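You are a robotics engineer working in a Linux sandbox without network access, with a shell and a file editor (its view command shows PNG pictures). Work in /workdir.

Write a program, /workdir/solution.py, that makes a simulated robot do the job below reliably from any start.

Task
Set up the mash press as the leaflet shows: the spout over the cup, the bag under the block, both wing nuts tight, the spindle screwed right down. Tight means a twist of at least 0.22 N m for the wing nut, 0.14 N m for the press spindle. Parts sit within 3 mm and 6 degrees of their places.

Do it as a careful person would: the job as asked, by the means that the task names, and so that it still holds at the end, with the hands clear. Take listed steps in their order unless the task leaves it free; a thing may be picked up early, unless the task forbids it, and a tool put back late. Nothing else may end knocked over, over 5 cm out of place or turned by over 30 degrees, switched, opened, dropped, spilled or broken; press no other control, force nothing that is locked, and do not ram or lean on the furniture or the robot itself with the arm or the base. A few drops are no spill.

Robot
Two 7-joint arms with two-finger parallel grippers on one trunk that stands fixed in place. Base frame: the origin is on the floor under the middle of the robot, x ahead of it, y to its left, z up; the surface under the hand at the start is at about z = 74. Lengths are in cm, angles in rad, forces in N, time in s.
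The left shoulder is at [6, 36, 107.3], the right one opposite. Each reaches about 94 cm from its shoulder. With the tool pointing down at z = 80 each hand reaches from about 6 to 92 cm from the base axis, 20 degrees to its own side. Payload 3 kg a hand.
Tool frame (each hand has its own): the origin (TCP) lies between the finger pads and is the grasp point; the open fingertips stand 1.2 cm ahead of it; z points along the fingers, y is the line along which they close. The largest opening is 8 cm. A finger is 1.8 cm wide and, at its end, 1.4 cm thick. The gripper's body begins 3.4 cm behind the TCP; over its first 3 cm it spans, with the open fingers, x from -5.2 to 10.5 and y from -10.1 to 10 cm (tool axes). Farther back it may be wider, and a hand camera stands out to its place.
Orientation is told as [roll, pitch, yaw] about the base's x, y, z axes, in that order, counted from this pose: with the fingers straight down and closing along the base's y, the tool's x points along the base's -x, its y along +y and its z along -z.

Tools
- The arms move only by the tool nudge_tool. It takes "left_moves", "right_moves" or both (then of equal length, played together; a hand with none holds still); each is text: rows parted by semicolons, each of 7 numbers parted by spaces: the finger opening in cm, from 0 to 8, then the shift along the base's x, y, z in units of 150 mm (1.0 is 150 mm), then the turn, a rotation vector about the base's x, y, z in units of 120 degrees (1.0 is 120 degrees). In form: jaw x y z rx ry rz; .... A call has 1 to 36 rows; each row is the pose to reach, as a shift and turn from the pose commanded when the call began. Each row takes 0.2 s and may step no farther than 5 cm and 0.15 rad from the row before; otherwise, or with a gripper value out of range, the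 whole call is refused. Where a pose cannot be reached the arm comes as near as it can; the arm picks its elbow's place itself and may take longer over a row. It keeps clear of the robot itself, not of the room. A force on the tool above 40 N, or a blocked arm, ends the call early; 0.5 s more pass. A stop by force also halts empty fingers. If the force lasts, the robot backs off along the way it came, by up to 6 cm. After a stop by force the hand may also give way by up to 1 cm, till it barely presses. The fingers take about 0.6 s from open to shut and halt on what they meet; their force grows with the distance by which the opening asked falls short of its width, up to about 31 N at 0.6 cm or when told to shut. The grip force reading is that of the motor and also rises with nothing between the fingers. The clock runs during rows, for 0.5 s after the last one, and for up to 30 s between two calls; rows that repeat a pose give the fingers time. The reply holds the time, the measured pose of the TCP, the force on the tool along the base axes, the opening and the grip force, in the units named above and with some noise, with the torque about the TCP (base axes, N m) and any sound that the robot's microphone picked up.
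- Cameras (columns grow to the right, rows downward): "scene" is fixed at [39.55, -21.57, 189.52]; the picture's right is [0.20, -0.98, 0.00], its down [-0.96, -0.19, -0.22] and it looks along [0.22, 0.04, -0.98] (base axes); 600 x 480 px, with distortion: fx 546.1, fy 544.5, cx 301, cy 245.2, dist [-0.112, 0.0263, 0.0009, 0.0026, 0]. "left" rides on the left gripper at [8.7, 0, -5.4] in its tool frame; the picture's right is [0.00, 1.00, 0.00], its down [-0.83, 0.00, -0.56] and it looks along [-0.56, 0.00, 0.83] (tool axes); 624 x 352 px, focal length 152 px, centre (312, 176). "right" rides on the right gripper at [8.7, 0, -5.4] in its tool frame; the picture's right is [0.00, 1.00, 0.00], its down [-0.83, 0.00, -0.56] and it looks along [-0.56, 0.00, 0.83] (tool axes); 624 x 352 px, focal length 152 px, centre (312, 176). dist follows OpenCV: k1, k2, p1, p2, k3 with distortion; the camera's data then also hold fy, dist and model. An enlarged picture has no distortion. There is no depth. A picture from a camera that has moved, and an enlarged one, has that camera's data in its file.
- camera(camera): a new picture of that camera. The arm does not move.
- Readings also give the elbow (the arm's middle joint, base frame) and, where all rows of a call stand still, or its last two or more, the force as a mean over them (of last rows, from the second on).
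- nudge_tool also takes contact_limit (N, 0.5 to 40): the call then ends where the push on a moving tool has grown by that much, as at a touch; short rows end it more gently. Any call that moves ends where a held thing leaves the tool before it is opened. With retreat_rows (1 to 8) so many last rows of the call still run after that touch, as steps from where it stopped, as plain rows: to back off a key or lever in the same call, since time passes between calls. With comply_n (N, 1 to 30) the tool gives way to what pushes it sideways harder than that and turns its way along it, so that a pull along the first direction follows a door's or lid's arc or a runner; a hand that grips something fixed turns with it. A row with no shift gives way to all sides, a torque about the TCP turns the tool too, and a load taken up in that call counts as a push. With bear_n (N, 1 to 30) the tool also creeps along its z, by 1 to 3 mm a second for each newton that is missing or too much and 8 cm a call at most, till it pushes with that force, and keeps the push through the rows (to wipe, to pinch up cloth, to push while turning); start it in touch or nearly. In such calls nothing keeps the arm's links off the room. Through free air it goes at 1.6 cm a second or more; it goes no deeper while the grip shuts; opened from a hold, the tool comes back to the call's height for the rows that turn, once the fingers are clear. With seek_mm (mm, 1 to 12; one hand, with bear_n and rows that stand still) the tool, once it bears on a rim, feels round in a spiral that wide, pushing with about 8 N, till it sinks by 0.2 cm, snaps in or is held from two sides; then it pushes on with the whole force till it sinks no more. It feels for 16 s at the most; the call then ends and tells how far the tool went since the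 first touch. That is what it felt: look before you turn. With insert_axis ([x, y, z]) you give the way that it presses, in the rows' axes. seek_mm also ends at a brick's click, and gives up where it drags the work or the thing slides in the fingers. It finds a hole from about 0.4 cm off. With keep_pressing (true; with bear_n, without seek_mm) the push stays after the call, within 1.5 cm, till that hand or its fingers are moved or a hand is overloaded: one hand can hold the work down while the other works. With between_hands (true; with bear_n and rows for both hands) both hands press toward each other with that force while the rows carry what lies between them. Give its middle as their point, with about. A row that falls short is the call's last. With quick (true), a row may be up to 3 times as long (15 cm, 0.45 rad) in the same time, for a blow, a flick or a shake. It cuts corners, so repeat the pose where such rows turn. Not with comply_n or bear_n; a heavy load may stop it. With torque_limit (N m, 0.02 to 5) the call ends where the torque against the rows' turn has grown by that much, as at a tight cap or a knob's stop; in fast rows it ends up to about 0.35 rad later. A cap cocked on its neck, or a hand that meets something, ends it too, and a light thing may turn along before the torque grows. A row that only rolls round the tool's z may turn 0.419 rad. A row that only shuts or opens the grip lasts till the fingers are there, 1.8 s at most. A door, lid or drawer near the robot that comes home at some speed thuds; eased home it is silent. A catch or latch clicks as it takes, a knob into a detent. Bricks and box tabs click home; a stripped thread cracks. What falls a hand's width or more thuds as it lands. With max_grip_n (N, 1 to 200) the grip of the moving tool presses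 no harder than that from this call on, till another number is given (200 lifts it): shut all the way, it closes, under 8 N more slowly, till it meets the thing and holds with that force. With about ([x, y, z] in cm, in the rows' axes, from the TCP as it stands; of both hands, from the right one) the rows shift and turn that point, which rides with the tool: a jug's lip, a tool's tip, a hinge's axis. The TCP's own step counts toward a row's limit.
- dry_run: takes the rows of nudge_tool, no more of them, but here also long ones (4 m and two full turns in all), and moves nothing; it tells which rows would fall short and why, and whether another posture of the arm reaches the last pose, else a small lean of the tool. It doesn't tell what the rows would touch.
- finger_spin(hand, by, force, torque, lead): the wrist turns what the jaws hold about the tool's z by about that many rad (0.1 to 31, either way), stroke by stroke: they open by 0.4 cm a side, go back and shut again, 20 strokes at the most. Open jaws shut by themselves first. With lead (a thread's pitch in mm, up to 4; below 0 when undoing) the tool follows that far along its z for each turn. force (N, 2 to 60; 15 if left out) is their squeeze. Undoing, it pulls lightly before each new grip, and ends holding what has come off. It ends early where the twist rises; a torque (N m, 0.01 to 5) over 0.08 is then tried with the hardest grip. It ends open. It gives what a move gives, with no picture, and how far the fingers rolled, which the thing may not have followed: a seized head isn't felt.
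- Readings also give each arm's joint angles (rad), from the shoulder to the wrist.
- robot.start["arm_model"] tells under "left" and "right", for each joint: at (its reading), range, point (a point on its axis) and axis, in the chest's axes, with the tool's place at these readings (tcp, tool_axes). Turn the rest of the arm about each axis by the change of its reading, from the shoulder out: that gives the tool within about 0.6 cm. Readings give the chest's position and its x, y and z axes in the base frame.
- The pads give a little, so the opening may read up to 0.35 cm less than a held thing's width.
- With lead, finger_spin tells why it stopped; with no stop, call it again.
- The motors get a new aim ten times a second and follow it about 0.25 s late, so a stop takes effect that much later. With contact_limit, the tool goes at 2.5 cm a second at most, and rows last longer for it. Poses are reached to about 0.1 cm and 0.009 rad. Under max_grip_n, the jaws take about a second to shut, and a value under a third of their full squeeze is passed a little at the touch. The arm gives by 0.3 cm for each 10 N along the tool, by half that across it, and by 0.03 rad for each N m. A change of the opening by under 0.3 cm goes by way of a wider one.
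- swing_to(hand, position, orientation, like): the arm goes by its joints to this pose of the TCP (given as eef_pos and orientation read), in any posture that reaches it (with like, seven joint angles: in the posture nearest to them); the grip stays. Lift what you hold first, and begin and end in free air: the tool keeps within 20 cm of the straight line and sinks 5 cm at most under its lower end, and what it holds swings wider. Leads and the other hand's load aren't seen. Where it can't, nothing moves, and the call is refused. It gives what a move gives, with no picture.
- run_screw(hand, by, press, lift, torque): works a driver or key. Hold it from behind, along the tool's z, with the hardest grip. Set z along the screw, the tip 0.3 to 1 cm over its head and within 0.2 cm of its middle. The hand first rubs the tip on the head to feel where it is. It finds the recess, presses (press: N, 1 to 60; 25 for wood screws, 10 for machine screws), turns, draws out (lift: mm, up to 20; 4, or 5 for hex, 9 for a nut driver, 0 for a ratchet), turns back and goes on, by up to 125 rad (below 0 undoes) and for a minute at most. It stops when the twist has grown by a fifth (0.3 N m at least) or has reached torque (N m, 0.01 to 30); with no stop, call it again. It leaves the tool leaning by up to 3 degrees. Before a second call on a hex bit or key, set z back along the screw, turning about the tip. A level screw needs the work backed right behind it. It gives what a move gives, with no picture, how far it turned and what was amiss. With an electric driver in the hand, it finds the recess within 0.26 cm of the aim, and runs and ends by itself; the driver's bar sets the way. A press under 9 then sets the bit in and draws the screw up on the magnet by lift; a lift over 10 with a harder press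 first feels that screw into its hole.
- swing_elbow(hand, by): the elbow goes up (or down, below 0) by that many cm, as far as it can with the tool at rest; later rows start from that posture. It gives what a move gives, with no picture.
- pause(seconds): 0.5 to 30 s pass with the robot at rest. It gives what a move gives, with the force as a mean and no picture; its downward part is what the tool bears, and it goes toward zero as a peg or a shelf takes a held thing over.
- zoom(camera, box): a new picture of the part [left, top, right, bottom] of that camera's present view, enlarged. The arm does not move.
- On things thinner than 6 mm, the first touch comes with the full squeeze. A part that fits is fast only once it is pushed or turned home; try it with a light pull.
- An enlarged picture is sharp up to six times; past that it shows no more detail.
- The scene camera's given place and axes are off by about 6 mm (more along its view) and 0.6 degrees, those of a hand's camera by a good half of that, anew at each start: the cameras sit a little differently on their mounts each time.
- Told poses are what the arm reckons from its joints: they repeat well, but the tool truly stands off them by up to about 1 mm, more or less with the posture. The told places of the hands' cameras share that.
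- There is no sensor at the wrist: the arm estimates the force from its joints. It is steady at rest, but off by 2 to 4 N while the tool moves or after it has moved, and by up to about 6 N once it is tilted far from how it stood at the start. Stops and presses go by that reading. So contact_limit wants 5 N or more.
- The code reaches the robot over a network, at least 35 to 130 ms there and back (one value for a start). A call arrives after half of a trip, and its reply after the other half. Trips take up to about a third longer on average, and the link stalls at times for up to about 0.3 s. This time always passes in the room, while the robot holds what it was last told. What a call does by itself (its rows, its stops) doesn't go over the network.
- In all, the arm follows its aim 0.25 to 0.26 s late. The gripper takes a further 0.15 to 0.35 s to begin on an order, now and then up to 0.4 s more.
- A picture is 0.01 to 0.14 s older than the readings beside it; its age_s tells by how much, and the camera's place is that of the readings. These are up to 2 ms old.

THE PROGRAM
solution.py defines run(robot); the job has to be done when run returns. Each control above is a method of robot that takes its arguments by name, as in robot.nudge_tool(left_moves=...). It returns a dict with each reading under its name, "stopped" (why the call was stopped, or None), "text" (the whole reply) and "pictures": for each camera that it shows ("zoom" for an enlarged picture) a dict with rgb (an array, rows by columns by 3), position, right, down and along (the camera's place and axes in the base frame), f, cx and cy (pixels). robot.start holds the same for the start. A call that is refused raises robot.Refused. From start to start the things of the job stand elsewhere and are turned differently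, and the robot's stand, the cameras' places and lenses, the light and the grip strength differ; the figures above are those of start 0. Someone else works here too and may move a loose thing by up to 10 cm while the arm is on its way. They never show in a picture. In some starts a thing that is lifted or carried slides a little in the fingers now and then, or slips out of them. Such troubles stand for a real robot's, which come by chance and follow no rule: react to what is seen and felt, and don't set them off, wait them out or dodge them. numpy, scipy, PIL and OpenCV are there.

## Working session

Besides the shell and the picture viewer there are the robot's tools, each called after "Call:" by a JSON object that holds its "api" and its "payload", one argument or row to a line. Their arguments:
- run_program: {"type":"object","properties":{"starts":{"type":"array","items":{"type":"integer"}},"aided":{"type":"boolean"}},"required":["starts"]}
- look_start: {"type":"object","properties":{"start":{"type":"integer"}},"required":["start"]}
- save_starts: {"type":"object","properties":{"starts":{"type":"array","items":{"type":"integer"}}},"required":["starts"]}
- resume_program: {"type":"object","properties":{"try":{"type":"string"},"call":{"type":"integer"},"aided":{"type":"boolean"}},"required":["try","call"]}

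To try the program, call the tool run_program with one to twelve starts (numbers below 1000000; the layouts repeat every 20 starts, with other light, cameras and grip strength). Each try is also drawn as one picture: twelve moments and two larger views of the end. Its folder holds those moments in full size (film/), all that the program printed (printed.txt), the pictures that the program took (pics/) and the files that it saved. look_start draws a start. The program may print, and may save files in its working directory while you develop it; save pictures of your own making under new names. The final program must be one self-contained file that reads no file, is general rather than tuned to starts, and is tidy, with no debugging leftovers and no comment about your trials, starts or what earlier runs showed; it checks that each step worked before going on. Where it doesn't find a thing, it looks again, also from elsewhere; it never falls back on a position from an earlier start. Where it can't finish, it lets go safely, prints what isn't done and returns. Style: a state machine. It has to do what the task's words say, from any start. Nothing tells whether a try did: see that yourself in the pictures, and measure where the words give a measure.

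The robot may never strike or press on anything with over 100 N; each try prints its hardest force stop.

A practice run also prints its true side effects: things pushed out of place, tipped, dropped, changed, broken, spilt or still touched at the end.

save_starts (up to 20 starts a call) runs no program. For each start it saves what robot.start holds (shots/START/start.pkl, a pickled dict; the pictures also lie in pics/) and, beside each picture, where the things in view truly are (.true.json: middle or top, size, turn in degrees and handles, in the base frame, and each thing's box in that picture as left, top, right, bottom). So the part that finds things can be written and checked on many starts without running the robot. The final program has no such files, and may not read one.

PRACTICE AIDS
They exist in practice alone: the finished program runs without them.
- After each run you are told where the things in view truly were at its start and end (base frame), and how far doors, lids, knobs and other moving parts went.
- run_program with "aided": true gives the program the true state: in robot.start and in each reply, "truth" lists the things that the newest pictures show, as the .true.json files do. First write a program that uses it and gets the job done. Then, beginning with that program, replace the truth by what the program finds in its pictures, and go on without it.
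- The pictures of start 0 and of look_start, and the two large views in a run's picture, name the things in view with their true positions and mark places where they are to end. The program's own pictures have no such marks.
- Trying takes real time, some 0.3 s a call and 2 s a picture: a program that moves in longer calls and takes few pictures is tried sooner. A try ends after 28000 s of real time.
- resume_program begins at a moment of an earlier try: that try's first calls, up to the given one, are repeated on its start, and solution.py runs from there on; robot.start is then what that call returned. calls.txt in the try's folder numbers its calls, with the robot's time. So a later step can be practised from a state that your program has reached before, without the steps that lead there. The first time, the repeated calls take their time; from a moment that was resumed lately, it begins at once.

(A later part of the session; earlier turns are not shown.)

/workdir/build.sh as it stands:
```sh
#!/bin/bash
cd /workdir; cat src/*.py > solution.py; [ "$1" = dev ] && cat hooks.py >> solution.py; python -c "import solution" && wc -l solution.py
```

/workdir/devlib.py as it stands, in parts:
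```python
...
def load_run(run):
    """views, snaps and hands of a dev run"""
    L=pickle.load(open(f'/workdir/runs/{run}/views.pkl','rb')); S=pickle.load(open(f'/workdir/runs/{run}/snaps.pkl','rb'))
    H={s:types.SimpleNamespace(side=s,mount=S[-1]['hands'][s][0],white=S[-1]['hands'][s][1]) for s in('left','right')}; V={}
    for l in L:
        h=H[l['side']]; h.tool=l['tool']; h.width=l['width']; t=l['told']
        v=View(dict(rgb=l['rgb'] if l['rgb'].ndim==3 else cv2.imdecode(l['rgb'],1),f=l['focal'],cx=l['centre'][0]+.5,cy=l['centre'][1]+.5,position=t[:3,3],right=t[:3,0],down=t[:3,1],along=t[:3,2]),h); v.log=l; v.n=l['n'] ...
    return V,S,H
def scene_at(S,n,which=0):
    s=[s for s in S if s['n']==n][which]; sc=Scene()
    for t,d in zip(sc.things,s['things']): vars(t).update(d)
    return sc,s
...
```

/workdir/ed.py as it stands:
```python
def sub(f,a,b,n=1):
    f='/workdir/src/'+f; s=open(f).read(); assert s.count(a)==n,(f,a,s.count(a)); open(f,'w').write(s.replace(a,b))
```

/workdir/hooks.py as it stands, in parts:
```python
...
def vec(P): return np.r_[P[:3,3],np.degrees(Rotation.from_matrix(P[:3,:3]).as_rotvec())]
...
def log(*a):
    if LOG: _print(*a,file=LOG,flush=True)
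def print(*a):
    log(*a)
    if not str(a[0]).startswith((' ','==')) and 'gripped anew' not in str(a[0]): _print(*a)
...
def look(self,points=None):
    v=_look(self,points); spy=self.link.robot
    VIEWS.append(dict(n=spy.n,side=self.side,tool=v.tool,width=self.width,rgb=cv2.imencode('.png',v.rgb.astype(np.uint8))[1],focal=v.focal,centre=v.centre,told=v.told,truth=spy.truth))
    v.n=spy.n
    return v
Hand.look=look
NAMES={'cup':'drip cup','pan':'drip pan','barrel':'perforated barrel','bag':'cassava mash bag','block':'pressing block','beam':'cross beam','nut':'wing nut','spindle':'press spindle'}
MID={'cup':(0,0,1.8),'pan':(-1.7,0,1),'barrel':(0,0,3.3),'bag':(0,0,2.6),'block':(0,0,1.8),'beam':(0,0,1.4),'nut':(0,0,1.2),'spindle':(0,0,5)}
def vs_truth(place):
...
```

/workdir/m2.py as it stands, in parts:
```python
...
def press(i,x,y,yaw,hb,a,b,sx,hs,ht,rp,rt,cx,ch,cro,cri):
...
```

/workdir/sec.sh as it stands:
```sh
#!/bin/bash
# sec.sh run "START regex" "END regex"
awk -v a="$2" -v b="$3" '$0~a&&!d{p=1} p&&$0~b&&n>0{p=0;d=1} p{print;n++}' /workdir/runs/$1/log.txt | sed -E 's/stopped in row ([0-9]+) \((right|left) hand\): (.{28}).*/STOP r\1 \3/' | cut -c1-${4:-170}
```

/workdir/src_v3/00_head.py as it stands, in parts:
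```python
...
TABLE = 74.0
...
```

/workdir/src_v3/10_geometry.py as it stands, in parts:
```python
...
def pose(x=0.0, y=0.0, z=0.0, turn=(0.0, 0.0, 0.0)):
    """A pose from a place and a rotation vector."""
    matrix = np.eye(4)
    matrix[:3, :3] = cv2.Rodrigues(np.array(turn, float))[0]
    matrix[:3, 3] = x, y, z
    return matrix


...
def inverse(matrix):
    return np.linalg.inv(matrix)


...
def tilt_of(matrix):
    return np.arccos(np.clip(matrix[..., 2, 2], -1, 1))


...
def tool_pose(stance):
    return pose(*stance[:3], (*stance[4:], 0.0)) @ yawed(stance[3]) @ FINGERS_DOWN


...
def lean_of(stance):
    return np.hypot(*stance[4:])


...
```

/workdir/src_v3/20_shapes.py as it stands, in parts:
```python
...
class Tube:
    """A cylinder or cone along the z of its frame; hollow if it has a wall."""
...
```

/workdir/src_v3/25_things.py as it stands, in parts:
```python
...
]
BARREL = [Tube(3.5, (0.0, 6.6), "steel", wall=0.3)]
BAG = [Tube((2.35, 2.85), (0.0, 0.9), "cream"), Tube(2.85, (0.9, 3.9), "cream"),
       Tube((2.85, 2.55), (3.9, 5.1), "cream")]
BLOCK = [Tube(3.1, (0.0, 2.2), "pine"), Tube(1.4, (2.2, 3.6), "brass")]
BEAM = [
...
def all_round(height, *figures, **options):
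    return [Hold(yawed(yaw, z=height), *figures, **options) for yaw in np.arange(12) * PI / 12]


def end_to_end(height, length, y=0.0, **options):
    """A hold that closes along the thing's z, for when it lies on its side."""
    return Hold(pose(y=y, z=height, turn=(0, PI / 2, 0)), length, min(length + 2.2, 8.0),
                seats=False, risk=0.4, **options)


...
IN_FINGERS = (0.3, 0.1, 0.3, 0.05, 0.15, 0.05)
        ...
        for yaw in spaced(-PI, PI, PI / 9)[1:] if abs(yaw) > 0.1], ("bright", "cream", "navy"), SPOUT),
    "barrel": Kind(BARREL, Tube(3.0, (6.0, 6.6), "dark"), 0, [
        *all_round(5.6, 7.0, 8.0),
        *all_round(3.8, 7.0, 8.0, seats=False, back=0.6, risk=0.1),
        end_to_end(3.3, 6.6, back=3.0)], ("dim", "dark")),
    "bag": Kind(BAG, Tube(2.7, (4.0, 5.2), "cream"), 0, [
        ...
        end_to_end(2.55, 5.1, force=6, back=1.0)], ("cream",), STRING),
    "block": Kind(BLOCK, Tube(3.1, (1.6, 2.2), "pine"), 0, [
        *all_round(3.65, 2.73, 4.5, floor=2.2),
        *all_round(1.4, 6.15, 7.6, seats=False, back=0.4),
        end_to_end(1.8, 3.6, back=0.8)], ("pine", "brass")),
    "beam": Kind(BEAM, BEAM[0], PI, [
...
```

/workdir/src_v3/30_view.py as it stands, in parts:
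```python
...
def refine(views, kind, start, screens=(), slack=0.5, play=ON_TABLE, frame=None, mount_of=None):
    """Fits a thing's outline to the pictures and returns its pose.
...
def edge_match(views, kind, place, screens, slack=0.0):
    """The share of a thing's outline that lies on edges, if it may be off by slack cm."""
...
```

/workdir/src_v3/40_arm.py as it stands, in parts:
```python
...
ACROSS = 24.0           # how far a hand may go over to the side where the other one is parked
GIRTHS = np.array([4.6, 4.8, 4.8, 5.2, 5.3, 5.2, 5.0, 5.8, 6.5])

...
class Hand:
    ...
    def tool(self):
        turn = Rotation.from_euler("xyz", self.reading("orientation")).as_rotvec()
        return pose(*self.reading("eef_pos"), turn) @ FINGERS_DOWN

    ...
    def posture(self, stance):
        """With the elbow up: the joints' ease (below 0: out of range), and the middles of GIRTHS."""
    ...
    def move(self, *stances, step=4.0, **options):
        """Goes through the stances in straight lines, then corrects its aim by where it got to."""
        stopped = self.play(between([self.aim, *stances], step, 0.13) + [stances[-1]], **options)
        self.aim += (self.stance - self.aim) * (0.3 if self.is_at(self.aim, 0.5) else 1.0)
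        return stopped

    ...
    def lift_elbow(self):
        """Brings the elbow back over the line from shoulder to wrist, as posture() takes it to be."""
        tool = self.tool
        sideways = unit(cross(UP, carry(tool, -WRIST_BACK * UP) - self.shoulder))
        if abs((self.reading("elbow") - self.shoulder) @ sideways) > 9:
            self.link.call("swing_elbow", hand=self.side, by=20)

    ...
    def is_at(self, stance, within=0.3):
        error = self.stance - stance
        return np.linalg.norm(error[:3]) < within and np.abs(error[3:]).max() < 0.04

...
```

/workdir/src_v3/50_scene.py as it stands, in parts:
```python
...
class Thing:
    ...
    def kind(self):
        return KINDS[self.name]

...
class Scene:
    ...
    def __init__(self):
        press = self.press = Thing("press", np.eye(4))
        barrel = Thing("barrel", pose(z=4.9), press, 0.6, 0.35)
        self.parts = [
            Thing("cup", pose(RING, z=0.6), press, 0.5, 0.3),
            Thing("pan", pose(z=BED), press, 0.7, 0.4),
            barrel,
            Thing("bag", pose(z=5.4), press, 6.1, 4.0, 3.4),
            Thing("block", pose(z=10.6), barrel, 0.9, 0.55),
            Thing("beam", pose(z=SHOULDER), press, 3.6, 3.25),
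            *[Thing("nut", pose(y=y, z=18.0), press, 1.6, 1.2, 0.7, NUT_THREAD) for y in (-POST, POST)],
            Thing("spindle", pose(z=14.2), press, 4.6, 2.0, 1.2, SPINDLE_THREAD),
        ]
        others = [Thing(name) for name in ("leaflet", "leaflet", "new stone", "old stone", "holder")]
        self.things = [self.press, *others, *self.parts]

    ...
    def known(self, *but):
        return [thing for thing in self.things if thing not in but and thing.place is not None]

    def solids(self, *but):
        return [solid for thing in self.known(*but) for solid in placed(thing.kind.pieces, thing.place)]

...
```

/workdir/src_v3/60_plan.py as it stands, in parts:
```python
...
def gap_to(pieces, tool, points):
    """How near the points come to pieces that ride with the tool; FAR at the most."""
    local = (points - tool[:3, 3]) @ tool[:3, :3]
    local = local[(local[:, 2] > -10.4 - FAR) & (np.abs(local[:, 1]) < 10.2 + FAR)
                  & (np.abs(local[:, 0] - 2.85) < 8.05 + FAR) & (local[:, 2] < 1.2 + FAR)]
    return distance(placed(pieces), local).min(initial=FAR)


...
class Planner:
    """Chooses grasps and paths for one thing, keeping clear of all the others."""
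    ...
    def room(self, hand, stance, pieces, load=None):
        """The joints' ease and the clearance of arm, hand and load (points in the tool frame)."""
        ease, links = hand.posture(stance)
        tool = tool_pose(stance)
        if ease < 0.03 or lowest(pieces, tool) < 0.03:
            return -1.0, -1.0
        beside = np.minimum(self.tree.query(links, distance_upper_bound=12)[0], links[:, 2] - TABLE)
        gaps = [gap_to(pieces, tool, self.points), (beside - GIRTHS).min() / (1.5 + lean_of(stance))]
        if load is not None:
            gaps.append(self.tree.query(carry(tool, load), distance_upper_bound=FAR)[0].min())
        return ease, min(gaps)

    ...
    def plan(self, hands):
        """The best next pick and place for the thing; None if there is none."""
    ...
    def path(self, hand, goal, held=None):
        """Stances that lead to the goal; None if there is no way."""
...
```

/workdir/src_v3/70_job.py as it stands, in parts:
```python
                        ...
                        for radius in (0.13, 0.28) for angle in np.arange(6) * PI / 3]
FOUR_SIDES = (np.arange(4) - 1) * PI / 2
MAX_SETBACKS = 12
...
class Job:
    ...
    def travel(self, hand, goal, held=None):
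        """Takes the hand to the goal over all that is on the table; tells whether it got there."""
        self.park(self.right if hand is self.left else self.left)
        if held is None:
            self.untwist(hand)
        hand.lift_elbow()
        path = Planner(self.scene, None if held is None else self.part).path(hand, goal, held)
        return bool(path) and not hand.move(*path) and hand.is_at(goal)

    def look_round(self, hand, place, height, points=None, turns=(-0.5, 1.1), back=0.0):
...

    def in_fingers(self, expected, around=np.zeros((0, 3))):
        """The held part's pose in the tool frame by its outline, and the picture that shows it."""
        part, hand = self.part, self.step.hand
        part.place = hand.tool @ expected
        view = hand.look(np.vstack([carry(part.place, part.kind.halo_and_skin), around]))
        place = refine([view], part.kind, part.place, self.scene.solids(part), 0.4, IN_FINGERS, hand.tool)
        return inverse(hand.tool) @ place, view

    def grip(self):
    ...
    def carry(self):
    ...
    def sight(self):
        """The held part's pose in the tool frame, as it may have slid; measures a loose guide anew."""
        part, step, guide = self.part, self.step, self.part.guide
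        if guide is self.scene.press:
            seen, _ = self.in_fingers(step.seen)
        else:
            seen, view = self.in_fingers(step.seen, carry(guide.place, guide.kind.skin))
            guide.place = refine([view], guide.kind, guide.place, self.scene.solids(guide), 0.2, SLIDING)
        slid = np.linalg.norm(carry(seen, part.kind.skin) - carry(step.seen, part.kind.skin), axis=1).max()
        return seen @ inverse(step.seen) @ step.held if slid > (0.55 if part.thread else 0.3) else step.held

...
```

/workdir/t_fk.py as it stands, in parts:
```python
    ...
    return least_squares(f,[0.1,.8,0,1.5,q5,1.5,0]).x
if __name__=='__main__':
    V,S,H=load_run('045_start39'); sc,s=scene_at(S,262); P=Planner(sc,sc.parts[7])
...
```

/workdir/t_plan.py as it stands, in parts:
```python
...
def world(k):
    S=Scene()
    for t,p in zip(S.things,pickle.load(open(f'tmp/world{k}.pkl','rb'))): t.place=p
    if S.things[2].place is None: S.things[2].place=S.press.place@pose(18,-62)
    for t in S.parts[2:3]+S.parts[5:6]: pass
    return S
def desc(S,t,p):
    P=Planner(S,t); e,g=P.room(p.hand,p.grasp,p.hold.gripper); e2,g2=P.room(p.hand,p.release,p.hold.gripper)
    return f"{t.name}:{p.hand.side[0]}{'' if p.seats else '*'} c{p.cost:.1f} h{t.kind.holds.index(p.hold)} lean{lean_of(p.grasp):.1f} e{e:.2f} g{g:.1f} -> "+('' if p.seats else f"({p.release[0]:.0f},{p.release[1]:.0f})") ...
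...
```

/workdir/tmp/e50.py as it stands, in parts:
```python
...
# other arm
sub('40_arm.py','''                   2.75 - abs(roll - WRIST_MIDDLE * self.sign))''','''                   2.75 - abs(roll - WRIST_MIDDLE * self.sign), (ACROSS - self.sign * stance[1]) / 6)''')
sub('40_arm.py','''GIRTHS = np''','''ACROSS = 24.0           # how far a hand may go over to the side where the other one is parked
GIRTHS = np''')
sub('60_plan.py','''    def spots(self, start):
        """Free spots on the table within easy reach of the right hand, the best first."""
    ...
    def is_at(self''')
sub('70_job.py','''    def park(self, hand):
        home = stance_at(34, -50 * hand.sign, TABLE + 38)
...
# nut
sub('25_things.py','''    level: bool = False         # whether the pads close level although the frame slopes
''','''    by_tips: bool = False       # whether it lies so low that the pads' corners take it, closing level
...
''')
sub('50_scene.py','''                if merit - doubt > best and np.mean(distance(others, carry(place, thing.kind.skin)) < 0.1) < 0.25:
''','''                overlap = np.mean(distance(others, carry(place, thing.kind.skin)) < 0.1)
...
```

```bash
cd /workdir && cat > tmp/e51.py <<'E'
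from ed import sub
sub('25_things.py','Tube(3.5, (0.0, 6.6), "steel", wall=0.3)','Tube(3.5, (0.0, 6.5), "steel", wall=0.3)')
sub('25_things.py','[Tube(3.1, (0.0, 2.2), "pine"), Tube(1.4, (2.2, 3.6), "brass")]','[Tube(3.1, (0.0, 2.1), "pine"), Tube(1.4, (2.1, 3.5), "brass")]')
sub('25_things.py','Tube(3.0, (6.0, 6.6), "dark")','Tube(3.0, (6.0, 6.5), "dark")')
sub('25_things.py','end_to_end(3.3, 6.6, back=3.0)','end_to_end(3.25, 6.5, back=3.0)')
sub('25_things.py','Tube(3.1, (1.6, 2.2), "pine")','Tube(3.1, (1.6, 2.1), "pine")')
sub('25_things.py','*all_round(3.65, 2.73, 4.5, floor=2.2)','*all_round(3.55, 2.73, 4.5, floor=2.1)')
sub('25_things.py','end_to_end(1.8, 3.6, back=0.8)','end_to_end(1.75, 3.5, back=0.8)')
sub('50_scene.py','pose(z=4.9), press','pose(z=4.95), press')
sub('50_scene.py','pose(z=10.6), barrel, 0.9, 0.55','pose(z=10.65), barrel, 0.85, 0.5')
sub('40_arm.py','[4.6, 4.8, 4.8, 5.2, 5.3, 5.2, 5.0, 5.8, 6.5]','[4.6, 4.8, 4.8, 5.2, 5.6, 6.1, 5.6, 5.8, 6.5]')
sub('40_arm.py','@ sideways) > 9:','@ sideways) > 2.5:')
sub('60_plan.py','(beside - GIRTHS).min() / (1.5 + lean_of(stance))','(beside - GIRTHS).min() / (2 + lean_of(stance))')
sub('70_job.py','''        return bool(path) and not hand.move(*path) and hand.is_at(goal)
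''','''        if not path or hand.move(*path[:-1]):
            return False
        if not hand.is_at(goal):
            hand.lift_elbow()
            hand.move(goal)
        return hand.is_at(goal)
''')
E
PYTHONPATH=. python3 tmp/e51.py; sed -i "s/'barrel':(0,0,3.3)/'barrel':(0,0,3.25)/; s/'block':(0,0,1.8)/'block':(0,0,1.75)/" hooks.py; cat > t_slid.py <<'E'
from devlib import *
NAMES={'cup':'drip cup','pan':'drip pan','barrel':'perforated barrel','bag':'cassava mash bag','block':'pressing block','beam':'cross beam','nut':'wing nut','spindle':'press spindle'}
MID={'cup':(0,0,1.75),'pan':(-1.7,0,1),'barrel':(0,0,3.25),'bag':(0,0,2.6),'block':(0,0,1.75),'beam':(0,0,1.4),'nut':(0,0,1.2),'spindle':(0,0,5)}
def cases(pat):
  for d in sorted(sum([glob.glob(f'runs/{p}*') for p in pat],[])):
    V,S,H=load_run(d.split('/')[1])
    for a in S:
        if a['state']=='SEAT' and a['step']['misses'] in(0,4):
            sc,s=scene_at([a],a['n']); part=sc.parts[a['part']]; v=V[min(n for n in V if n>a['n'])]; g=V[max(n for n in V if n<=[s for s in S if s['state']=='CARRY' and s['n']<a['n']][-1]['n'])]
            def true(v):
                c=carry(v.tool@a['step']['held'],np.array(MID[part.name],float)); t=min([t for t in v.log['truth'] if t['name']==NAMES[part.name]],key=lambda t:np.linalg.norm(t['centre']-c)); return t['centre']-c,t['tilt']
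            yield d[-7:],a,sc,part,g,v,true(v)[0]-v.tool[:3,:3]@g.tool[:3,:3].T@true(g)[0],true(v)[1]
if __name__=='__main__':
  for d,a,sc,part,g,v,t,tilt in cases(sys.argv[1:]):
    k=part.kind; others=sc.solids(part); mid=np.array(MID[part.name],float); held=a['step']['held']
    others0=[]
    seen0=inverse(g.tool)@refine([g],k,g.tool@held,(),0.4,IN_FINGERS,g.tool)
    p0=v.tool@seen0; old=refine([v],k,p0,others,0.4,IN_FINGERS,v.tool)
    c=[refine([v],k,pose(z=-z)@p0,others,0.25,IN_FINGERS,v.tool) for z in(0,.5,1.0)]; b=[edge_match([v],k,p,others) for p in c]
    new=c[int(np.argmax(np.array(b)-[0,.02,.04]))]; e=lambda p:carry(p,mid)-carry(p0,mid)
    if max(np.abs(t).max(),np.abs(e(old)).max(),np.abs(e(new)).max())>.17: print(d,part.name[:4],'true',t,tilt,'old',e(old),'%.0f'%np.degrees(tilt_of(old)),'new',e(new),'%.0f'%np.degrees(tilt_of(new)),np.array(b),flush=True)
E
timeout 500 python3 -u t_slid.py 045
```

```text
start31 spin true [0.05 0.02 0.01] 0 old [ 0.19 -0.04 -0.05] 1 new [ 0.19 -0.03 -0.05] 1 [0.58 0.57 0.41]
start32 pan true [-0.11 -0.04 -1.02] 2 old [-0.22 -0.04 -0.32] 2 new [ 0.02  0.   -1.05] 1 [0.3  0.61 0.71]
start32 pan true [-0.09 -0.06 -1.05] 5 old [-0.17 -0.03 -0.29] 3 new [-0.01  0.11 -1.05] 5 [0.28 0.51 0.68]
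start32 bag true [-0.01 -0.06  0.  ] 0 old [-0.07 -0.14  0.05] 4 new [-0.06 -0.18  0.01] 2 [0.7  0.73 0.51]
start35 beam true [-0.09 -0.18 -0.05] 0 old [ 0.02 -0.01 -0.01] 0 new [ 0.02 -0.01 -0.01] 0 [0.79 0.78 0.37]
start36 spin true [-0.05  0.05  0.01] 1 old [-0.26 -0.14 -0.01] 2 new [-0.26 -0.14 -0.01] 2 [0.74 0.6  0.46]
start37 spin true [-0.13 -0.07 -0.02] 1 old [-0.29 -0.25  0.05] 1 new [-0.31 -0.24  0.07] 1 [0.58 0.58 0.35]
start42 pan true [ 0.17 -0.27 -0.03] 0 old [-0.02 -0.   -0.06] 0 new [-0.03  0.   -0.06] 0 [0.6  0.62 0.37]
start42 bloc true [-0.11 -0.06 -0.34] 0 old [-0.01  0.06 -0.4 ] 2 new [-0.01  0.06 -0.4 ] 2 [0.85 0.84 0.83]
start42 beam true [ 0.01 -0.3  -0.04] 0 old [-0.05 -0.01 -0.02] 1 new [-0.05 -0.01 -0.02] 1 [0.77 0.72 0.35]
start42 spin true [-0.04 -0.09 -0.13] 0 old [-0.25 -0.17  0.04] 1 new [-0.25 -0.17  0.04] 1 [0.64 0.66 0.38]
```

```bash
cd /workdir && ls -l --time-style=full-iso runs/045_start*/log.txt | cut -c34-100; cat > tmp/e52.py <<'E'
from ed import sub
sub('70_job.py','''    def in_fingers(self, expected, around=np.zeros((0, 3))):
        """The held part's pose in the tool frame by its outline, and the picture that shows it."""
        part, hand = self.part, self.step.hand
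        part.place = hand.tool @ expected
        view = hand.look(np.vstack([carry(part.place, part.kind.halo_and_skin), around]))
        place = refine([view], part.kind, part.place, self.scene.solids(part), 0.4, IN_FINGERS, hand.tool)
        return inverse(hand.tool) @ place, view
''','''    def in_fingers(self, expected, sags=(0.0,), around=np.zeros((0, 3))):
        """The held part's pose in the tool frame by its outline, and the picture that shows it."""
        part, hand, others = self.part, self.step.hand, self.scene.solids(self.part)
        part.place = hand.tool @ expected
        view = hand.look(np.vstack([carry(part.place, part.kind.halo_and_skin), around]))
        fits = {sag: refine([view], part.kind, pose(z=-sag) @ part.place, others, 0.3, IN_FINGERS, hand.tool)
                for sag in sags}
        sag = max(sags, key=lambda sag: edge_match([view], part.kind, fits[sag], others) - 0.1 * sag)
        return inverse(hand.tool) @ fits[sag], view
''')
sub('70_job.py','seen, _ = self.in_fingers(step.seen)\n','seen, _ = self.in_fingers(step.seen, SAGS)\n')
sub('70_job.py','self.in_fingers(step.seen, carry(','self.in_fingers(step.seen, SAGS, carry(')
sub('70_job.py','FOUR_SIDES = ','SAGS = (0.0, 0.5, 1.0)      # how far down in the fingers to look for a part that was carried\nFOUR_SIDES = ')
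E
PYTHONPATH=. python3 tmp/e52.py; grep -n "def dropping" -A12 hooks.py | head -20; timeout 550 python3 -u t_plan.py "range(20)" 2>&1 > tmp/plan.txt; grep -c . tmp/plan.txt; grep -i -E "none|fail|no plan" tmp/plan.txt; grep -E "c[3-9]\.[0-9]" tmp/plan.txt | cut -c1-130
```

```text
26-12-23 22:26:02.501751772 +0000 runs/045_start31/log.txt
26-12-23 22:36:28.169723674 +0000 runs/045_start32/log.txt
26-12-23 22:27:26.199758639 +0000 runs/045_start35/log.txt
26-12-23 22:28:06.333746211 +0000 runs/045_start36/log.txt
26-12-23 22:26:19.817750994 +0000 runs/045_start37/log.txt
26-12-23 22:29:49.457741580 +0000 runs/045_start39/log.txt
26-12-23 22:27:31.105747793 +0000 runs/045_start42/log.txt
26-12-23 22:27:00.677749159 +0000 runs/045_start45/log.txt
90:def dropping(job,rng,chance):
91-    """open the fingers somewhere along a carry, once a part"""
92-    travel=job.travel; done=set()
93-    def f(hand,goal,held=None):
94-        if held is None or job.part in done or not job.step.seats or job.part.name not in chance or rng.random()>chance[job.part.name]: return travel(hand,goal,held)
95-        done.add(job.part); job.park(job.left); hand.lift_elbow(); path=Planner(job.scene,job.part).path(hand,goal,held)
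96-        if not path: return False
97-        rows=between([hand.aim,*path],4.0,0.13); k=int(rng.uniform(.3,1)*len(rows)); hand.play(rows[:k])
98-        print(f'DEV drop {job.part.name} at row {k}/{len(rows)}',(hand.tool@held)[:3,3]); hand.set_jaw(job.step.hold.opening); hand.move(shifted(hand.aim,z=3)); hand.set_jaw(0.0); return False
99-    job.travel=f
100-def run(robot):
101-    spy=Spy(robot); state=State.SURVEY
102-    cfg=json.load(open('/workdir/dev.json')); number=int(os.getcwd().split('start')[-1]); rng=np.random.default_rng(number); cfg.update(cfg.get(str(number),{}))
75
    [ 89. -39.] spindle:r* c4.8 h3 lean0.4 e0.39 g0.6 -> (53,-44) yaw-1.7 lean0.4 e0.24 g2.0 4s
    [ 89. -53.] spindle:r* c3.0 h10 lean0.3 e0.08 g1.6 -> (54,-44) yaw-0.7 lean0.3 e0.65 g2.0 4s
    [ 88. -45.] spindle:r* c4.1 h11 lean0.4 e0.17 g1.4 -> (54,-44) yaw0.5 lean0.4 e0.16 g2.0 3s
    [82. -4.] barrel:l* c5.4 h5 lean0.4 e0.30 g0.1 -> (54,6) yaw-2.5 lean0.4 e0.59 g2.0 3s
    [ 94. -50.] spindle:r* c3.7 h12 lean0.5 e0.04 g1.9 -> (56,-43) yaw0.6 lean0.5 e0.57 g2.0 3s
    [ 76. -31.] spindle:r* c3.2 h13 lean0.3 e0.67 g1.3 -> (55,-38) yaw0.8 lean0.3 e0.18 g2.0 4s
    [ 97. -39.] spindle:r* c4.5 h2 lean0.4 e0.20 g0.8 -> (55,-44) yaw2.3 lean0.4 e0.33 g0.9 3s
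```

```bash
cd /workdir && cat t_plan.py; awk '/^layout/{l=$2} /g0\.[0-7]/{print l, $0}' tmp/plan.txt | cut -c1-140
```

```text
from devlib import *
link=fake_link(); hands=[Hand(link,'right'),Hand(link,'left')]
def world(k):
    S=Scene()
    for t,p in zip(S.things,pickle.load(open(f'tmp/world{k}.pkl','rb'))): t.place=p
    if S.things[2].place is None: S.things[2].place=S.press.place@pose(18,-62)
    for t in S.parts[2:3]+S.parts[5:6]: pass
    return S
def desc(S,t,p):
    P=Planner(S,t); e,g=P.room(p.hand,p.grasp,p.hold.gripper); e2,g2=P.room(p.hand,p.release,p.hold.gripper)
    return f"{t.name}:{p.hand.side[0]}{'' if p.seats else '*'} c{p.cost:.1f} h{t.kind.holds.index(p.hold)} lean{lean_of(p.grasp):.1f} e{e:.2f} g{g:.1f} -> "+('' if p.seats else f"({p.release[0]:.0f},{p.release[1]:.0f})")+f" yaw{p.release[3]:.1f} lean{lean_of(p.release):.1f} e{e2:.2f} g{g2:.1f}"
if __name__=='__main__':
  for k in eval(sys.argv[1]):
    S=world(k); print('layout',k)
    for t in S.parts:
        for n in range(4):
            t0=time.time(); p=Planner(S,t).plan(hands)
            if p is None: print('   ',t.name,'NO PLAN',vec(t.place),f'{time.time()-t0:.0f}s'); break
            if len(sys.argv)>2 or p.cost>1.2 or time.time()-t0>8: print('   ',vec(t.place)[:2].round(),desc(S,t,p),f'{time.time()-t0:.0f}s',flush=True)
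            t.place=tool_pose(p.release)@p.held
            if p.seats: break
        t.place=S.press.place@t.seat
0     [ 89. -39.] spindle:r* c4.8 h3 lean0.4 e0.39 g0.6 -> (53,-44) yaw-1.7 lean0.4 e0.24 g2.0 4s
1     [76.  6.] bag:r c1.5 h9 lean0.3 e0.57 g2.0 ->  yaw0.9 lean0.3 e0.67 g0.4 3s
4     [ 78. -31.] nut:r* c1.4 h3 lean0.3 e0.41 g0.7 -> (54,-44) yaw0.1 lean0.3 e0.97 g2.0 1s
6     [82. -4.] barrel:l* c5.4 h5 lean0.4 e0.30 g0.1 -> (54,6) yaw-2.5 lean0.4 e0.59 g2.0 3s
6     [ 84. -24.] block:r c2.9 h11 lean0.4 e0.53 g0.3 ->  yaw1.9 lean0.4 e0.58 g0.6 3s
7     [ 84. -25.] block:r c2.2 h11 lean0.4 e0.53 g0.5 ->  yaw1.9 lean0.4 e0.58 g0.6 3s
10     [ 73. -50.] spindle:r* c2.8 h13 lean0.2 e0.65 g0.7 -> (56,-41) yaw-0.9 lean0.2 e0.52 g2.0 5s
11     [ 69. -39.] nut:r c1.6 h0 lean0.1 e0.83 g0.4 ->  yaw-0.0 lean0.1 e1.08 g0.9 0s
13     [ 84. -23.] block:r* c2.7 h11 lean0.4 e0.43 g0.3 -> (54,4) yaw1.4 lean0.4 e0.84 g2.0 2s
14     [ 86. -25.] block:r c1.4 h10 lean0.3 e0.31 g0.6 ->  yaw1.1 lean0.3 e0.79 g1.3 1s
14     [ 91. -44.] spindle:r c2.7 h0 lean0.6 e0.11 g0.5 ->  yaw2.0 lean0.8 e0.34 g1.7 4s
17     [ 63. -51.] nut:r c1.4 h0 lean0.3 e0.44 g0.7 ->  yaw0.8 lean0.3 e0.87 g0.8 1s
```

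```bash
cd /workdir && cat > t_gap.py <<'E'
from t_plan import *
def gaps(S,t,p,st):
    P=Planner(S,t); ease,links=p.hand.posture(st); b=np.minimum(P.tree.query(links)[0],links[:,2]-TABLE)-GIRTHS; tool=tool_pose(st)
    who=min(S.known(t),key=lambda o:gap_to(p.hold.gripper,tool,carry(o.place,o.kind.cloud)))
    who2=min(S.known(t),key=lambda o:np.linalg.norm(carry(o.place,o.kind.cloud)-links[b.argmin()],axis=1).min())
    return f'hand {gap_to(p.hold.gripper,tool,P.points):.1f} {who.name} arm {b.min():.1f}[{b.argmin()}] {who2.name}'
for k in eval(sys.argv[1]):
    S=world(k)
    for t in S.parts:
        for n in range(4):
            p=Planner(S,t).plan(hands)
            if p.cost>1.3: print(k,vec(t.place)[:2].round(),desc(S,t,p)[:38],'|',gaps(S,t,p,p.grasp),'|',gaps(S,t,p,p.release),flush=True)
            t.place=tool_pose(p.release)@p.held
            if p.seats: break
        t.place=S.press.place@t.seat
E
timeout 500 python3 -u t_gap.py "[0,1,4,6,7,11,13,14]" | grep -E "(hand|arm) (0\.[0-7]|-)|arm [12]\."
```

```text
0 [ 89. -39.] spindle:r* c4.8 h3 lean0.4 e0.39 g0.6  | hand 0.9 leaflet arm 1.6[5] beam | hand 2.0 press arm 10.6[0] new stone
1 [76.  6.] bag:r c1.5 h9 lean0.3 e0.57 g2.0 ->  y | hand 2.0 press arm 4.5[3] press | hand 0.4 barrel arm 4.4[0] press
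4 [ 78. -31.] nut:r* c1.4 h3 lean0.3 e0.41 g0.7 -> ( | hand 1.3 leaflet arm 1.6[5] nut | hand 2.0 press arm 9.8[5] nut
6 [82. -4.] barrel:l* c5.4 h5 lean0.4 e0.30 g0.1 - | hand 0.1 press arm 1.7[0] press | hand 2.0 press arm 14.2[0] press
6 [ 84. -24.] block:r c2.9 h11 lean0.4 e0.53 g0.3 -> | hand 0.3 leaflet arm 0.9[5] press | hand 0.6 press arm 3.9[0] press
7 [ 84. -25.] block:r c2.2 h11 lean0.4 e0.53 g0.5 -> | hand 0.5 leaflet arm 1.1[5] press | hand 0.6 press arm 3.9[0] press
13 [ 84. -23.] block:r* c2.7 h11 lean0.4 e0.43 g0.3 - | hand 0.4 press arm 0.7[4] press | hand 2.0 press arm 12.5[0] press
14 [ 86. -25.] block:r c1.4 h10 lean0.3 e0.31 g0.6 -> | hand 1.3 spindle arm 1.4[5] press | hand 1.3 barrel arm 5.2[0] press
14 [ 91. -44.] spindle:r c2.7 h0 lean0.6 e0.11 g0.5 - | hand 0.5 holder arm 8.0[1] beam | hand 1.7 nut arm 10.2[0] nut
```

```bash
cd /workdir && echo '{"drop":{"cup":0.25,"pan":0.3,"barrel":0.3,"bag":0.3,"block":0.3,"beam":0.35,"nut":0.3,"spindle":0.35}}' > dev.json && ./build.sh dev
```

```text
1931 solution.py
```

Call:
{"api": "run_program", "payload": {
  "starts": [40,41,44,46,47,53,54,49],
  "aided": true
}}

```text
start 40: the program ran to its end; ended at 1181 s after 590 calls; force stops 0; side effects: none; picture: runs/046_start40/film.png
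truly, at the start (base frame, cm): drip cup middle [55.3, -14.2, 75.8], turned -124.0 degrees; drip pan middle [48.5, 3.6, 75.0], turned -102.0 degrees; perforated barrel middle [73.6, 9.4, 77.3], turned -120.0 degrees; cassava mash bag middle [86.4, 17.8, 76.6], turned -116.0 degrees; pressing block middle [80.3, -33.4, 75.8], turned -52.0 degrees; cross beam middle [56.5, -31.0, 75.4], turned -66.0 degrees; wing nut middle [69.5, -30.9, 75.2], turned -88.0 degrees; wing nut middle [64.6, -44.7, 75.2], turned 72.0 degrees; press spindle middle [92.8, -42.0, 75.5], turned 46.0 degrees
truly, at the end (base frame, cm): drip cup middle [62.0, -14.0, 76.4], turned -94.0 degrees; drip pan middle [70.4, -14.0, 79.5], turned -91.0 degrees; perforated barrel middle [72.1, -14.0, 82.2], turned -90.0 degrees; cassava mash bag middle [72.0, -14.0, 82.0], turned 146.0 degrees; pressing block middle [72.1, -13.9, 86.4], turned 60.0 degrees; cross beam middle [72.1, -14.0, 91.4], turned -90.0 degrees; wing nut middle [72.1, -6.2, 93.2], turned 175.0 degrees; wing nut middle [72.1, -21.8, 93.2], turned -13.0 degrees; press spindle middle [72.1, -14.0, 93.2], turned 101.0 degrees
DEV drop bag at row 16/21 [65.16 -9.96 87.42]
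bag: it slipped from the fingers
The press is set up.

start 41: the program ran to its end; ended at 1018 s after 562 calls; force stops 0; side effects: none; picture: runs/046_start41/film.png
truly, at the start (base frame, cm): drip cup middle [53.7, -6.7, 75.8], turned -125.0 degrees; drip pan middle [57.1, 9.5, 75.0], turned 88.0 degrees; perforated barrel middle [77.3, -3.8, 77.3], turned -83.0 degrees; cassava mash bag middle [76.3, 6.2, 76.6], turned -91.0 degrees; pressing block middle [70.5, -39.2, 75.8], turned 10.0 degrees; cross beam middle [45.0, -40.4, 75.4], turned 20.0 degrees; wing nut middle [50.3, -27.4, 75.2], turned -40.0 degrees; wing nut middle [49.7, -50.2, 75.2], turned 173.0 degrees; press spindle middle [84.7, -48.9, 75.5], turned 81.0 degrees; new millstone middle [59.6, -62.5, 76.5], turned -80.0 degrees; spindle holder middle [73.1, -48.5, 75.8], turned -90.0 degrees
truly, at the end (base frame, cm): drip cup middle [57.0, -18.9, 76.4], turned -170.0 degrees; drip pan middle [65.4, -19.0, 79.5], turned -89.0 degrees; perforated barrel middle [67.1, -18.9, 82.2], turned 97.0 degrees; cassava mash bag middle [67.0, -18.9, 82.0], turned -80.0 degrees; pressing block middle [67.1, -18.9, 86.4], turned 43.0 degrees; cross beam middle [67.1, -18.9, 91.4], turned 90.0 degrees; wing nut middle [67.1, -11.2, 93.2], turned 5.0 degrees; wing nut middle [67.1, -26.8, 93.2], turned 173.0 degrees; press spindle middle [67.1, -18.9, 93.2], turned -146.0 degrees
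DEV drop barrel at row 15/18 [ 70.75 -18.87  86.53]
barrel: it slipped from the fingers
barrel: could not grip it
barrel: could not grip it
The press is set up.

start 44: the program ran to its end; ended at 1348 s after 716 calls; force stops 0; side effects: none; picture: runs/046_start44/film.png
truly, at the start (base frame, cm): drip cup middle [57.9, -11.5, 75.8], turned 4.0 degrees; drip pan middle [41.2, 3.2, 75.0], turned -111.0 degrees; perforated barrel middle [66.4, 9.0, 77.3], turned -99.0 degrees; cassava mash bag middle [76.1, 13.1, 76.6], turned 24.0 degrees; pressing block middle [77.6, -39.2, 75.8], turned -178.0 degrees; cross beam middle [43.4, -40.4, 75.4], turned -147.0 degrees; wing nut middle [58.8, -41.6, 75.2], turned -149.0 degrees; wing nut middle [77.9, -31.5, 75.2], turned -112.0 degrees; press spindle middle [89.5, -48.4, 75.5], turned 171.0 degrees
truly, at the end (base frame, cm): drip cup middle [57.1, -19.0, 76.4], turned 104.0 degrees; drip pan middle [65.4, -19.0, 79.5], turned -90.0 degrees; perforated barrel middle [67.1, -18.9, 82.2], turned -107.0 degrees; cassava mash bag middle [67.2, -18.8, 82.0], turned 16.0 degrees; pressing block middle [67.1, -19.0, 86.4], turned -89.0 degrees; cross beam middle [67.0, -19.0, 91.4], turned -90.0 degrees; wing nut middle [67.1, -26.8, 93.2], turned 172.0 degrees; wing nut middle [67.1, -11.2, 93.2], turned -175.0 degrees; press spindle middle [67.0, -19.0, 93.2], turned 124.0 degrees
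DEV drop cup at row 6/13 [51.61 -9.63 77.66]
cup: it slipped from the fingers
DEV drop bag at row 21/24 [ 63.59 -17.11  87.45]
bag: it slipped from the fingers
bag: no room for the fingers
bag: it slipped from the fingers
DEV drop block at row 11/22 [ 78.16 -22.49  80.26]
block: it slipped from the fingers
The press is set up.

start 46: the program ran to its end; ended at 1448 s after 751 calls; force stops 0; side effects: none; picture: runs/046_start46/film.png
truly, at the start (base frame, cm): drip cup middle [59.1, -6.8, 75.8], turned -131.0 degrees; drip pan middle [62.6, 9.4, 75.0], turned -164.0 degrees; perforated barrel middle [82.3, -3.8, 77.3], turned -108.0 degrees; cassava mash bag middle [79.4, 7.9, 76.6], turned 1.0 degrees; pressing block middle [84.2, -24.2, 75.8], turned 72.0 degrees; cross beam middle [52.8, -24.2, 75.4], turned -58.0 degrees; wing nut middle [67.7, -33.0, 75.2], turned -113.0 degrees; wing nut middle [54.0, -38.8, 75.2], turned 84.0 degrees; press spindle middle [81.2, -36.3, 75.5], turned 97.0 degrees; new millstone middle [64.6, -57.5, 76.5], turned -80.0 degrees; thumb nut middle [58.1, -67.5, 74.8], turned 90.0 degrees
truly, at the end (base frame, cm): drip cup middle [62.0, -13.9, 76.4], turned 108.0 degrees; drip pan middle [70.3, -14.0, 79.5], turned -91.0 degrees; perforated barrel middle [72.0, -14.0, 82.2], turned 118.0 degrees; cassava mash bag middle [72.0, -13.9, 82.0], turned 8.0 degrees; pressing block middle [72.0, -14.0, 86.4], turned -169.0 degrees; cross beam middle [72.0, -14.0, 91.4], turned -90.0 degrees; wing nut middle [72.1, -6.2, 93.2], turned -172.0 degrees; wing nut middle [72.1, -21.8, 93.2], turned 0.0 degrees; press spindle middle [72.0, -14.0, 93.2], turned 135.0 degrees
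DEV drop pan at row 11/24 [57.91  2.3  77.06]
pan: it slipped from the fingers
DEV drop block at row 19/27 [ 63.53 -20.82  89.38]
block: it slipped from the fingers
block: it slipped from the fingers
block: no room for the fingers
nut: it slipped from the fingers
The press is set up.

start 47: the program ran to its end; ended at 1318 s after 627 calls; force stops 0; side effects: none; picture: runs/046_start47/film.png
truly, at the start (base frame, cm): drip cup middle [53.5, 1.1, 75.8], turned 135.0 degrees; drip pan middle [57.5, 16.1, 75.0], turned 60.0 degrees; perforated barrel middle [84.5, -0.8, 77.3], turned 8.0 degrees; cassava mash bag middle [80.9, 9.3, 76.6], turned 28.0 degrees; pressing block middle [83.7, -24.5, 75.8], turned -83.0 degrees; cross beam middle [56.5, -28.5, 75.4], turned -27.0 degrees; wing nut middle [71.0, -34.2, 75.2], turned 154.0 degrees; wing nut middle [49.8, -42.6, 75.2], turned 164.0 degrees; press spindle middle [71.4, -45.2, 75.5], turned 23.0 degrees
truly, at the end (base frame, cm): drip cup middle [62.1, -13.9, 76.4], turned 87.0 degrees; drip pan middle [70.3, -13.9, 79.5], turned -91.0 degrees; perforated barrel middle [72.1, -14.0, 82.2], turned -126.0 degrees; cassava mash bag middle [72.0, -13.9, 82.0], turned 14.0 degrees; pressing block middle [72.1, -14.0, 86.4], turned -49.0 degrees; cross beam middle [72.1, -13.9, 91.4], turned 90.0 degrees; wing nut middle [72.1, -21.8, 93.2], turned -176.0 degrees; wing nut middle [63.9, -5.6, 75.2], turned -75.0 degrees; press spindle middle [71.4, -45.2, 75.5], turned 23.0 degrees
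DEV drop bag at row 19/20 [ 71.94 -13.89  88.06]
bag: it slipped from the fingers
DEV drop beam at row 26/29 [ 68.   -13.91  95.55]
beam: it slipped from the fingers
DEV drop nut at row 28/34 [63.92 -6.15 89.91]
nut: it slipped from the fingers
nut: no way to grip it
nut: no way to grip it
nut: no way to grip it
nut: no way to grip it
nut: no way to grip it
nut: no way to grip it
nut: no way to grip it
nut: no way to grip it
nut: no way to grip it
nut: no way to grip it
nut: no way to grip it
nut: no way to grip it
Not done: nut, spindle

start 53: the program ran to its end; ended at 713 s after 320 calls; force stops 0; side effects: none; picture: runs/046_start53/film.png
truly, at the start (base frame, cm): drip cup middle [59.4, -4.6, 75.8], turned -36.0 degrees; drip pan middle [54.7, 11.8, 75.0], turned 43.0 degrees; perforated barrel middle [82.8, 7.2, 77.3], turned -180.0 degrees; cassava mash bag middle [73.4, 18.4, 76.6], turned -14.0 degrees; pressing block middle [83.9, -22.6, 75.8], turned 63.0 degrees; cross beam middle [45.3, -26.0, 75.4], turned 166.0 degrees; wing nut middle [65.2, -31.5, 75.2], turned 77.0 degrees; wing nut middle [58.5, -38.2, 75.2], turned 13.0 degrees; press spindle middle [80.4, -33.4, 75.5], turned 56.0 degrees; new millstone middle [64.6, -57.5, 76.5], turned -80.0 degrees; spindle holder middle [78.1, -43.5, 75.8], turned -90.0 degrees
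truly, at the end (base frame, cm): drip cup middle [62.1, -14.0, 76.4], turned -137.0 degrees; drip pan middle [70.3, -14.0, 79.5], turned -91.0 degrees; perforated barrel middle [46.7, -2.7, 77.5], turned -178.0 degrees; cassava mash bag middle [73.4, 18.4, 76.6], turned -14.0 degrees; pressing block middle [83.9, -22.6, 75.8], turned 63.0 degrees; cross beam middle [45.3, -26.0, 75.4], turned 166.0 degrees; wing nut middle [65.2, -31.5, 75.2], turned 77.0 degrees; wing nut middle [58.5, -38.2, 75.2], turned 13.0 degrees; press spindle middle [80.4, -33.4, 75.5], turned 56.0 degrees
DEV drop cup at row 19/24 [ 50.1  -10.44  77.  ]
cup: it slipped from the fingers
pan: it slipped from the fingers
DEV drop barrel at row 13/18 [ 65.72 -10.32  82.56]
barrel: it slipped from the fingers
barrel: cannot make it out
barrel: not found on the table
barrel: it sits askew
barrel: could not grip it
barrel: not found on the table
barrel: it sits askew
barrel: no room for the fingers
barrel: no room for the fingers
barrel: no room for the fingers
barrel: no room for the fingers
barrel: it is not where it was
barrel: not found on the table
barrel: it sits askew
barrel: no room for the fingers
Not done: barrel, bag, block, beam, nut, nut, spindle

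start 54: the program ran to its end; ended at 351 s after 146 calls; force stops 0; side effects: none; picture: runs/046_start54/film.png
truly, at the start (base frame, cm): drip cup middle [64.9, 1.2, 75.8], turned 171.0 degrees; drip pan middle [67.8, 12.5, 75.0], turned 78.0 degrees; perforated barrel middle [82.6, 13.3, 77.3], turned -39.0 degrees; cassava mash bag middle [78.0, 24.6, 76.6], turned -165.0 degrees; pressing block middle [86.4, -25.5, 75.8], turned -63.0 degrees; cross beam middle [52.8, -25.2, 75.4], turned -117.0 degrees; wing nut middle [73.9, -25.5, 75.2], turned -163.0 degrees; wing nut middle [64.3, -33.3, 75.2], turned 101.0 degrees; press spindle middle [87.0, -41.0, 75.5], turned -125.0 degrees
truly, at the end (base frame, cm): drip cup middle [67.1, -8.9, 76.4], turned 27.0 degrees; drip pan middle [67.8, 12.5, 75.0], turned 78.0 degrees; perforated barrel middle [82.6, 13.3, 77.3], turned -39.0 degrees; cassava mash bag middle [78.0, 24.6, 76.6], turned -165.0 degrees; pressing block middle [86.4, -25.5, 75.8], turned -63.0 degrees; cross beam middle [52.8, -25.2, 75.4], turned -117.0 degrees; wing nut middle [73.9, -25.5, 75.2], turned -163.0 degrees; wing nut middle [64.3, -33.3, 75.2], turned 101.0 degrees; press spindle middle [87.0, -41.0, 75.5], turned -125.0 degrees
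DEV drop cup at row 17/26 [55.44 -6.54 77.04]
cup: it slipped from the fingers
pan: no room for the fingers
pan: no room for the fingers
pan: no room for the fingers
pan: no room for the fingers
pan: no room for the fingers
pan: no room for the fingers
pan: no room for the fingers
pan: no room for the fingers
pan: no room for the fingers
pan: no room for the fingers
pan: no room for the fingers
pan: no room for the fingers
pan: no room for the fingers
Not done: pan, barrel, bag, block, beam, nut, nut, spindle

start 49: the program ran to its end; ended at 1751 s after 878 calls; force stops 0; side effects: none; picture: runs/046_start49/film.png
truly, at the start (base frame, cm): drip cup middle [55.4, -8.6, 75.8], turned 133.0 degrees; drip pan middle [62.7, 7.9, 75.0], turned -146.0 degrees; perforated barrel middle [78.3, -10.7, 77.3], turned 39.0 degrees; cassava mash bag middle [79.2, 10.1, 76.6], turned -128.0 degrees; pressing block middle [73.9, -37.9, 75.8], turned 128.0 degrees; cross beam middle [44.5, -31.9, 75.4], turned 27.0 degrees; wing nut middle [62.6, -36.2, 75.2], turned -135.0 degrees; wing nut middle [60.6, -45.6, 75.2], turned -162.0 degrees; press spindle middle [83.9, -46.9, 75.5], turned -4.0 degrees
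truly, at the end (base frame, cm): drip cup middle [57.1, -19.0, 76.4], turned 133.0 degrees; drip pan middle [65.4, -19.1, 79.5], turned -88.0 degrees; perforated barrel middle [67.0, -19.0, 82.2], turned 128.0 degrees; cassava mash bag middle [67.1, -19.0, 82.0], turned -142.0 degrees; pressing block middle [67.0, -19.0, 86.4], turned -114.0 degrees; cross beam middle [67.1, -19.0, 91.4], turned -90.0 degrees; wing nut middle [67.1, -11.2, 93.2], turned -169.0 degrees; wing nut middle [67.1, -26.8, 93.2], turned 177.0 degrees; press spindle middle [71.2, -19.1, 88.8], turned 123.0 degrees
barrel: it is not where it was
DEV drop beam at row 19/23 [ 62.51 -19.18  92.72]
beam: it slipped from the fingers
beam: it slipped from the fingers
DEV drop spindle at row 33/36 [ 71.07 -19.12  94.69]
spindle: it slipped from the fingers
spindle: not found on the table
spindle: it is not in its seat
spindle: not found on the table
spindle: it is not in its seat
spindle: no way to grip it
spindle: not found on the table
spindle: it is not in its seat
spindle: not found on the table
spindle: it is not in its seat
spindle: not found on the table
spindle: it is not in its seat
spindle: not found on the table
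spindle: it is not in its seat
spindle: not found on the table
spindle: it is not in its seat
spindle: not found on the table
spindle: it is not in its seat
spindle: not found on the table
spindle: it is not in its seat
spindle: not found on the table
spindle: it is not in its seat
Not done: spindle
```

```bash
cd /workdir; ./sec.sh 046_start54 "PLAN pan" "PLAN pan @9" 250 | sed -E 's/ el=[0-9]+ q1=\S+ q5=\S+//; s/  +/ /g' | head -24; python3 summ.py 046_start40 046_start41 046_start44 046_start46 | cut -c1-200 | grep -v -E "slid 0.[23]|DEV"
```

```text
== PLAN pan @84 t=185
 plan right hold 4 cost 0.8 grasp [66.03 7.48 75.8 -0.03 -0. 0. ] release [54.45 13.26 75.8 3.11 -0. 0. ] seats False tipped 0.00>0.00 cpu 8.6
== APPROACH pan @84 t=185
 #85 t=198 r n14 p=[66.02, 7.53, 83.99] o=[0.002, -0.003, -0.028] F=[-0.1, -0.8, 0.7] Tz=-0.11 w=1.62 
 #86 elbow swing_elbow [28.49, -16.61, 120.8] q5=0.2 None
 #87 t=200 r n2 p=[66.04, 7.51, 81.78] o=[0.0, -0.003, -0.031] F=[-1.1, -1.2, 0.8] Tz=-0.2 w=1.5 
 belief 0.56 edge 0.72 colour 0.46 spill 0.03 views [88]
pan: no room for the fingers
 place [65.16 11.47 75. ] tilt 0.0 | true [67.8, 12.5, 75.0] yaw 78.0 tilt 0 err [-2.64 -1.03 0. ] cpu 0.3
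== PLAN pan @88 t=200
 plan right hold 7 cost 0.5 grasp [61.81 9.75 75.8 2.2 -0. 0. ] release [72. -7.1 80.3 1.22 -0. 0. ] seats True tipped 0.00>0.00 cpu 0.5
== APPROACH pan @88 t=200
 #89 t=206 r n20 p=[61.85, 9.76, 83.96] o=[0.003, 0.002, 2.199] F=[0.5, -1.6, 1.2] Tz=0.01 w=1.5 
 #90 elbow swing_elbow [30.09, -20.2, 122.61] q5=-0.2 None
 #91 t=208 r n2 p=[61.77, 9.77, 81.73] o=[0.003, 0.002, 2.199] F=[-0.5, -1.6, 1.2] Tz=-0.03 w=1.5 
 belief 0.51 edge 0.79 colour 0.35 spill 0.03 views [92]
pan: no room for the fingers
 place [67.74 12.48 75. ] tilt 0.0 | true [67.8, 12.5, 75.0] yaw 78.0 tilt 0 err [-0.06 -0.02 0. ] cpu 0.3
046_start40 cuR6 paR7 baR8 baL5> baR11 baR22> baL0> baR10 blR2 beR0 nuR0 nuR0 spR3> spR0 | misses {}
     [@107] bag: set down to be gripped anew
     [@131] bag: it slipped from the fingers
     [@166] bag: set down to be gripped anew
     [@201] bag: set down to be gripped anew
     [@477] spindle: set down to be gripped anew
     [@589] The press is set up.
046_start41 cuR10 paR8 baR6 baR13> baR11> baR8 baR8 blR7 beR0 nuR0 nuR0 spR3> spR0 | misses {}
     [@87] barrel: it slipped from the fingers
     [@110] ('APPROACH', 'barrel') belief 0.37
     [@113] ('GRIP', 'barrel') stop stopped in row 6 (right hand): the force on the tool changed by as much as was asked; the 
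     [@113] barrel: could not grip it
     [@133] ('APPROACH', 'barrel') belief 0.39
     [@137] barrel: could not grip it
     [@173] barrel slid 0.44 change [ 0.28 0.22 -0.21 0.63 -0.45 -0.04]
     [@468] spindle: set down to be gripped anew
     [@561] The press is set up.
046_start44 cuR6 cuR0> cuR10 paR7 baR10 baL3> baR11 baL16> baR22> baL13> baR10 blR5 blR7 beR0 nuR0 nuR3> nuR0 spR10> spR0 | misses {}
     [@42] cup: it slipped from the fingers
     [@73] cup: set down to be gripped anew
     [@115] ('GRIP', 'pan') stop stopped in row 10 (right hand): the force on the tool changed by as much as was asked; the
     [@168] bag: set down to be gripped anew
     [@190] bag: it slipped from the fingers
     [@212] bag: no room for the fingers
     [@229] bag: it slipped from the fingers
     [@265] bag: set down to be gripped anew
     [@312] block: it slipped from the fingers
     [@361] beam slid 0.52 change [ 0.  -0.04 -0.42 -0.36 -1.32 -0.33]
     [@499] nut: set down to be gripped anew
     [@626] spindle: set down to be gripped anew
     [@715] The press is set up.
046_start46 cuR3 paR7 paR7 baL5> baR10 baL3> baR10 blR11 blR12> blR12> blR23> blR23> blR12> blR10 beR0 nuR0 nuR0 nuR0 spR13> spR0 | misses {}
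     [@66] pan: it slipped from the fingers
     [@115] barrel: set down to be gripped anew
     [@164] bag: set down to be gripped anew
     [@206] block: it slipped from the fingers
     [@253] ('APPROACH', 'block') belief 0.42
     [@261] block: it slipped from the fingers
     [@283] block: no room for the fingers
     [@286] ('APPROACH', 'block') belief 0.38
     [@300] block: set down to be gripped anew
     [@334] block: set down to be gripped anew
     [@366] block: set down to be gripped anew
     [@530] nut: it slipped from the fingers
     [@658] spindle: set down to be gripped anew
     [@750] The press is set up.
```

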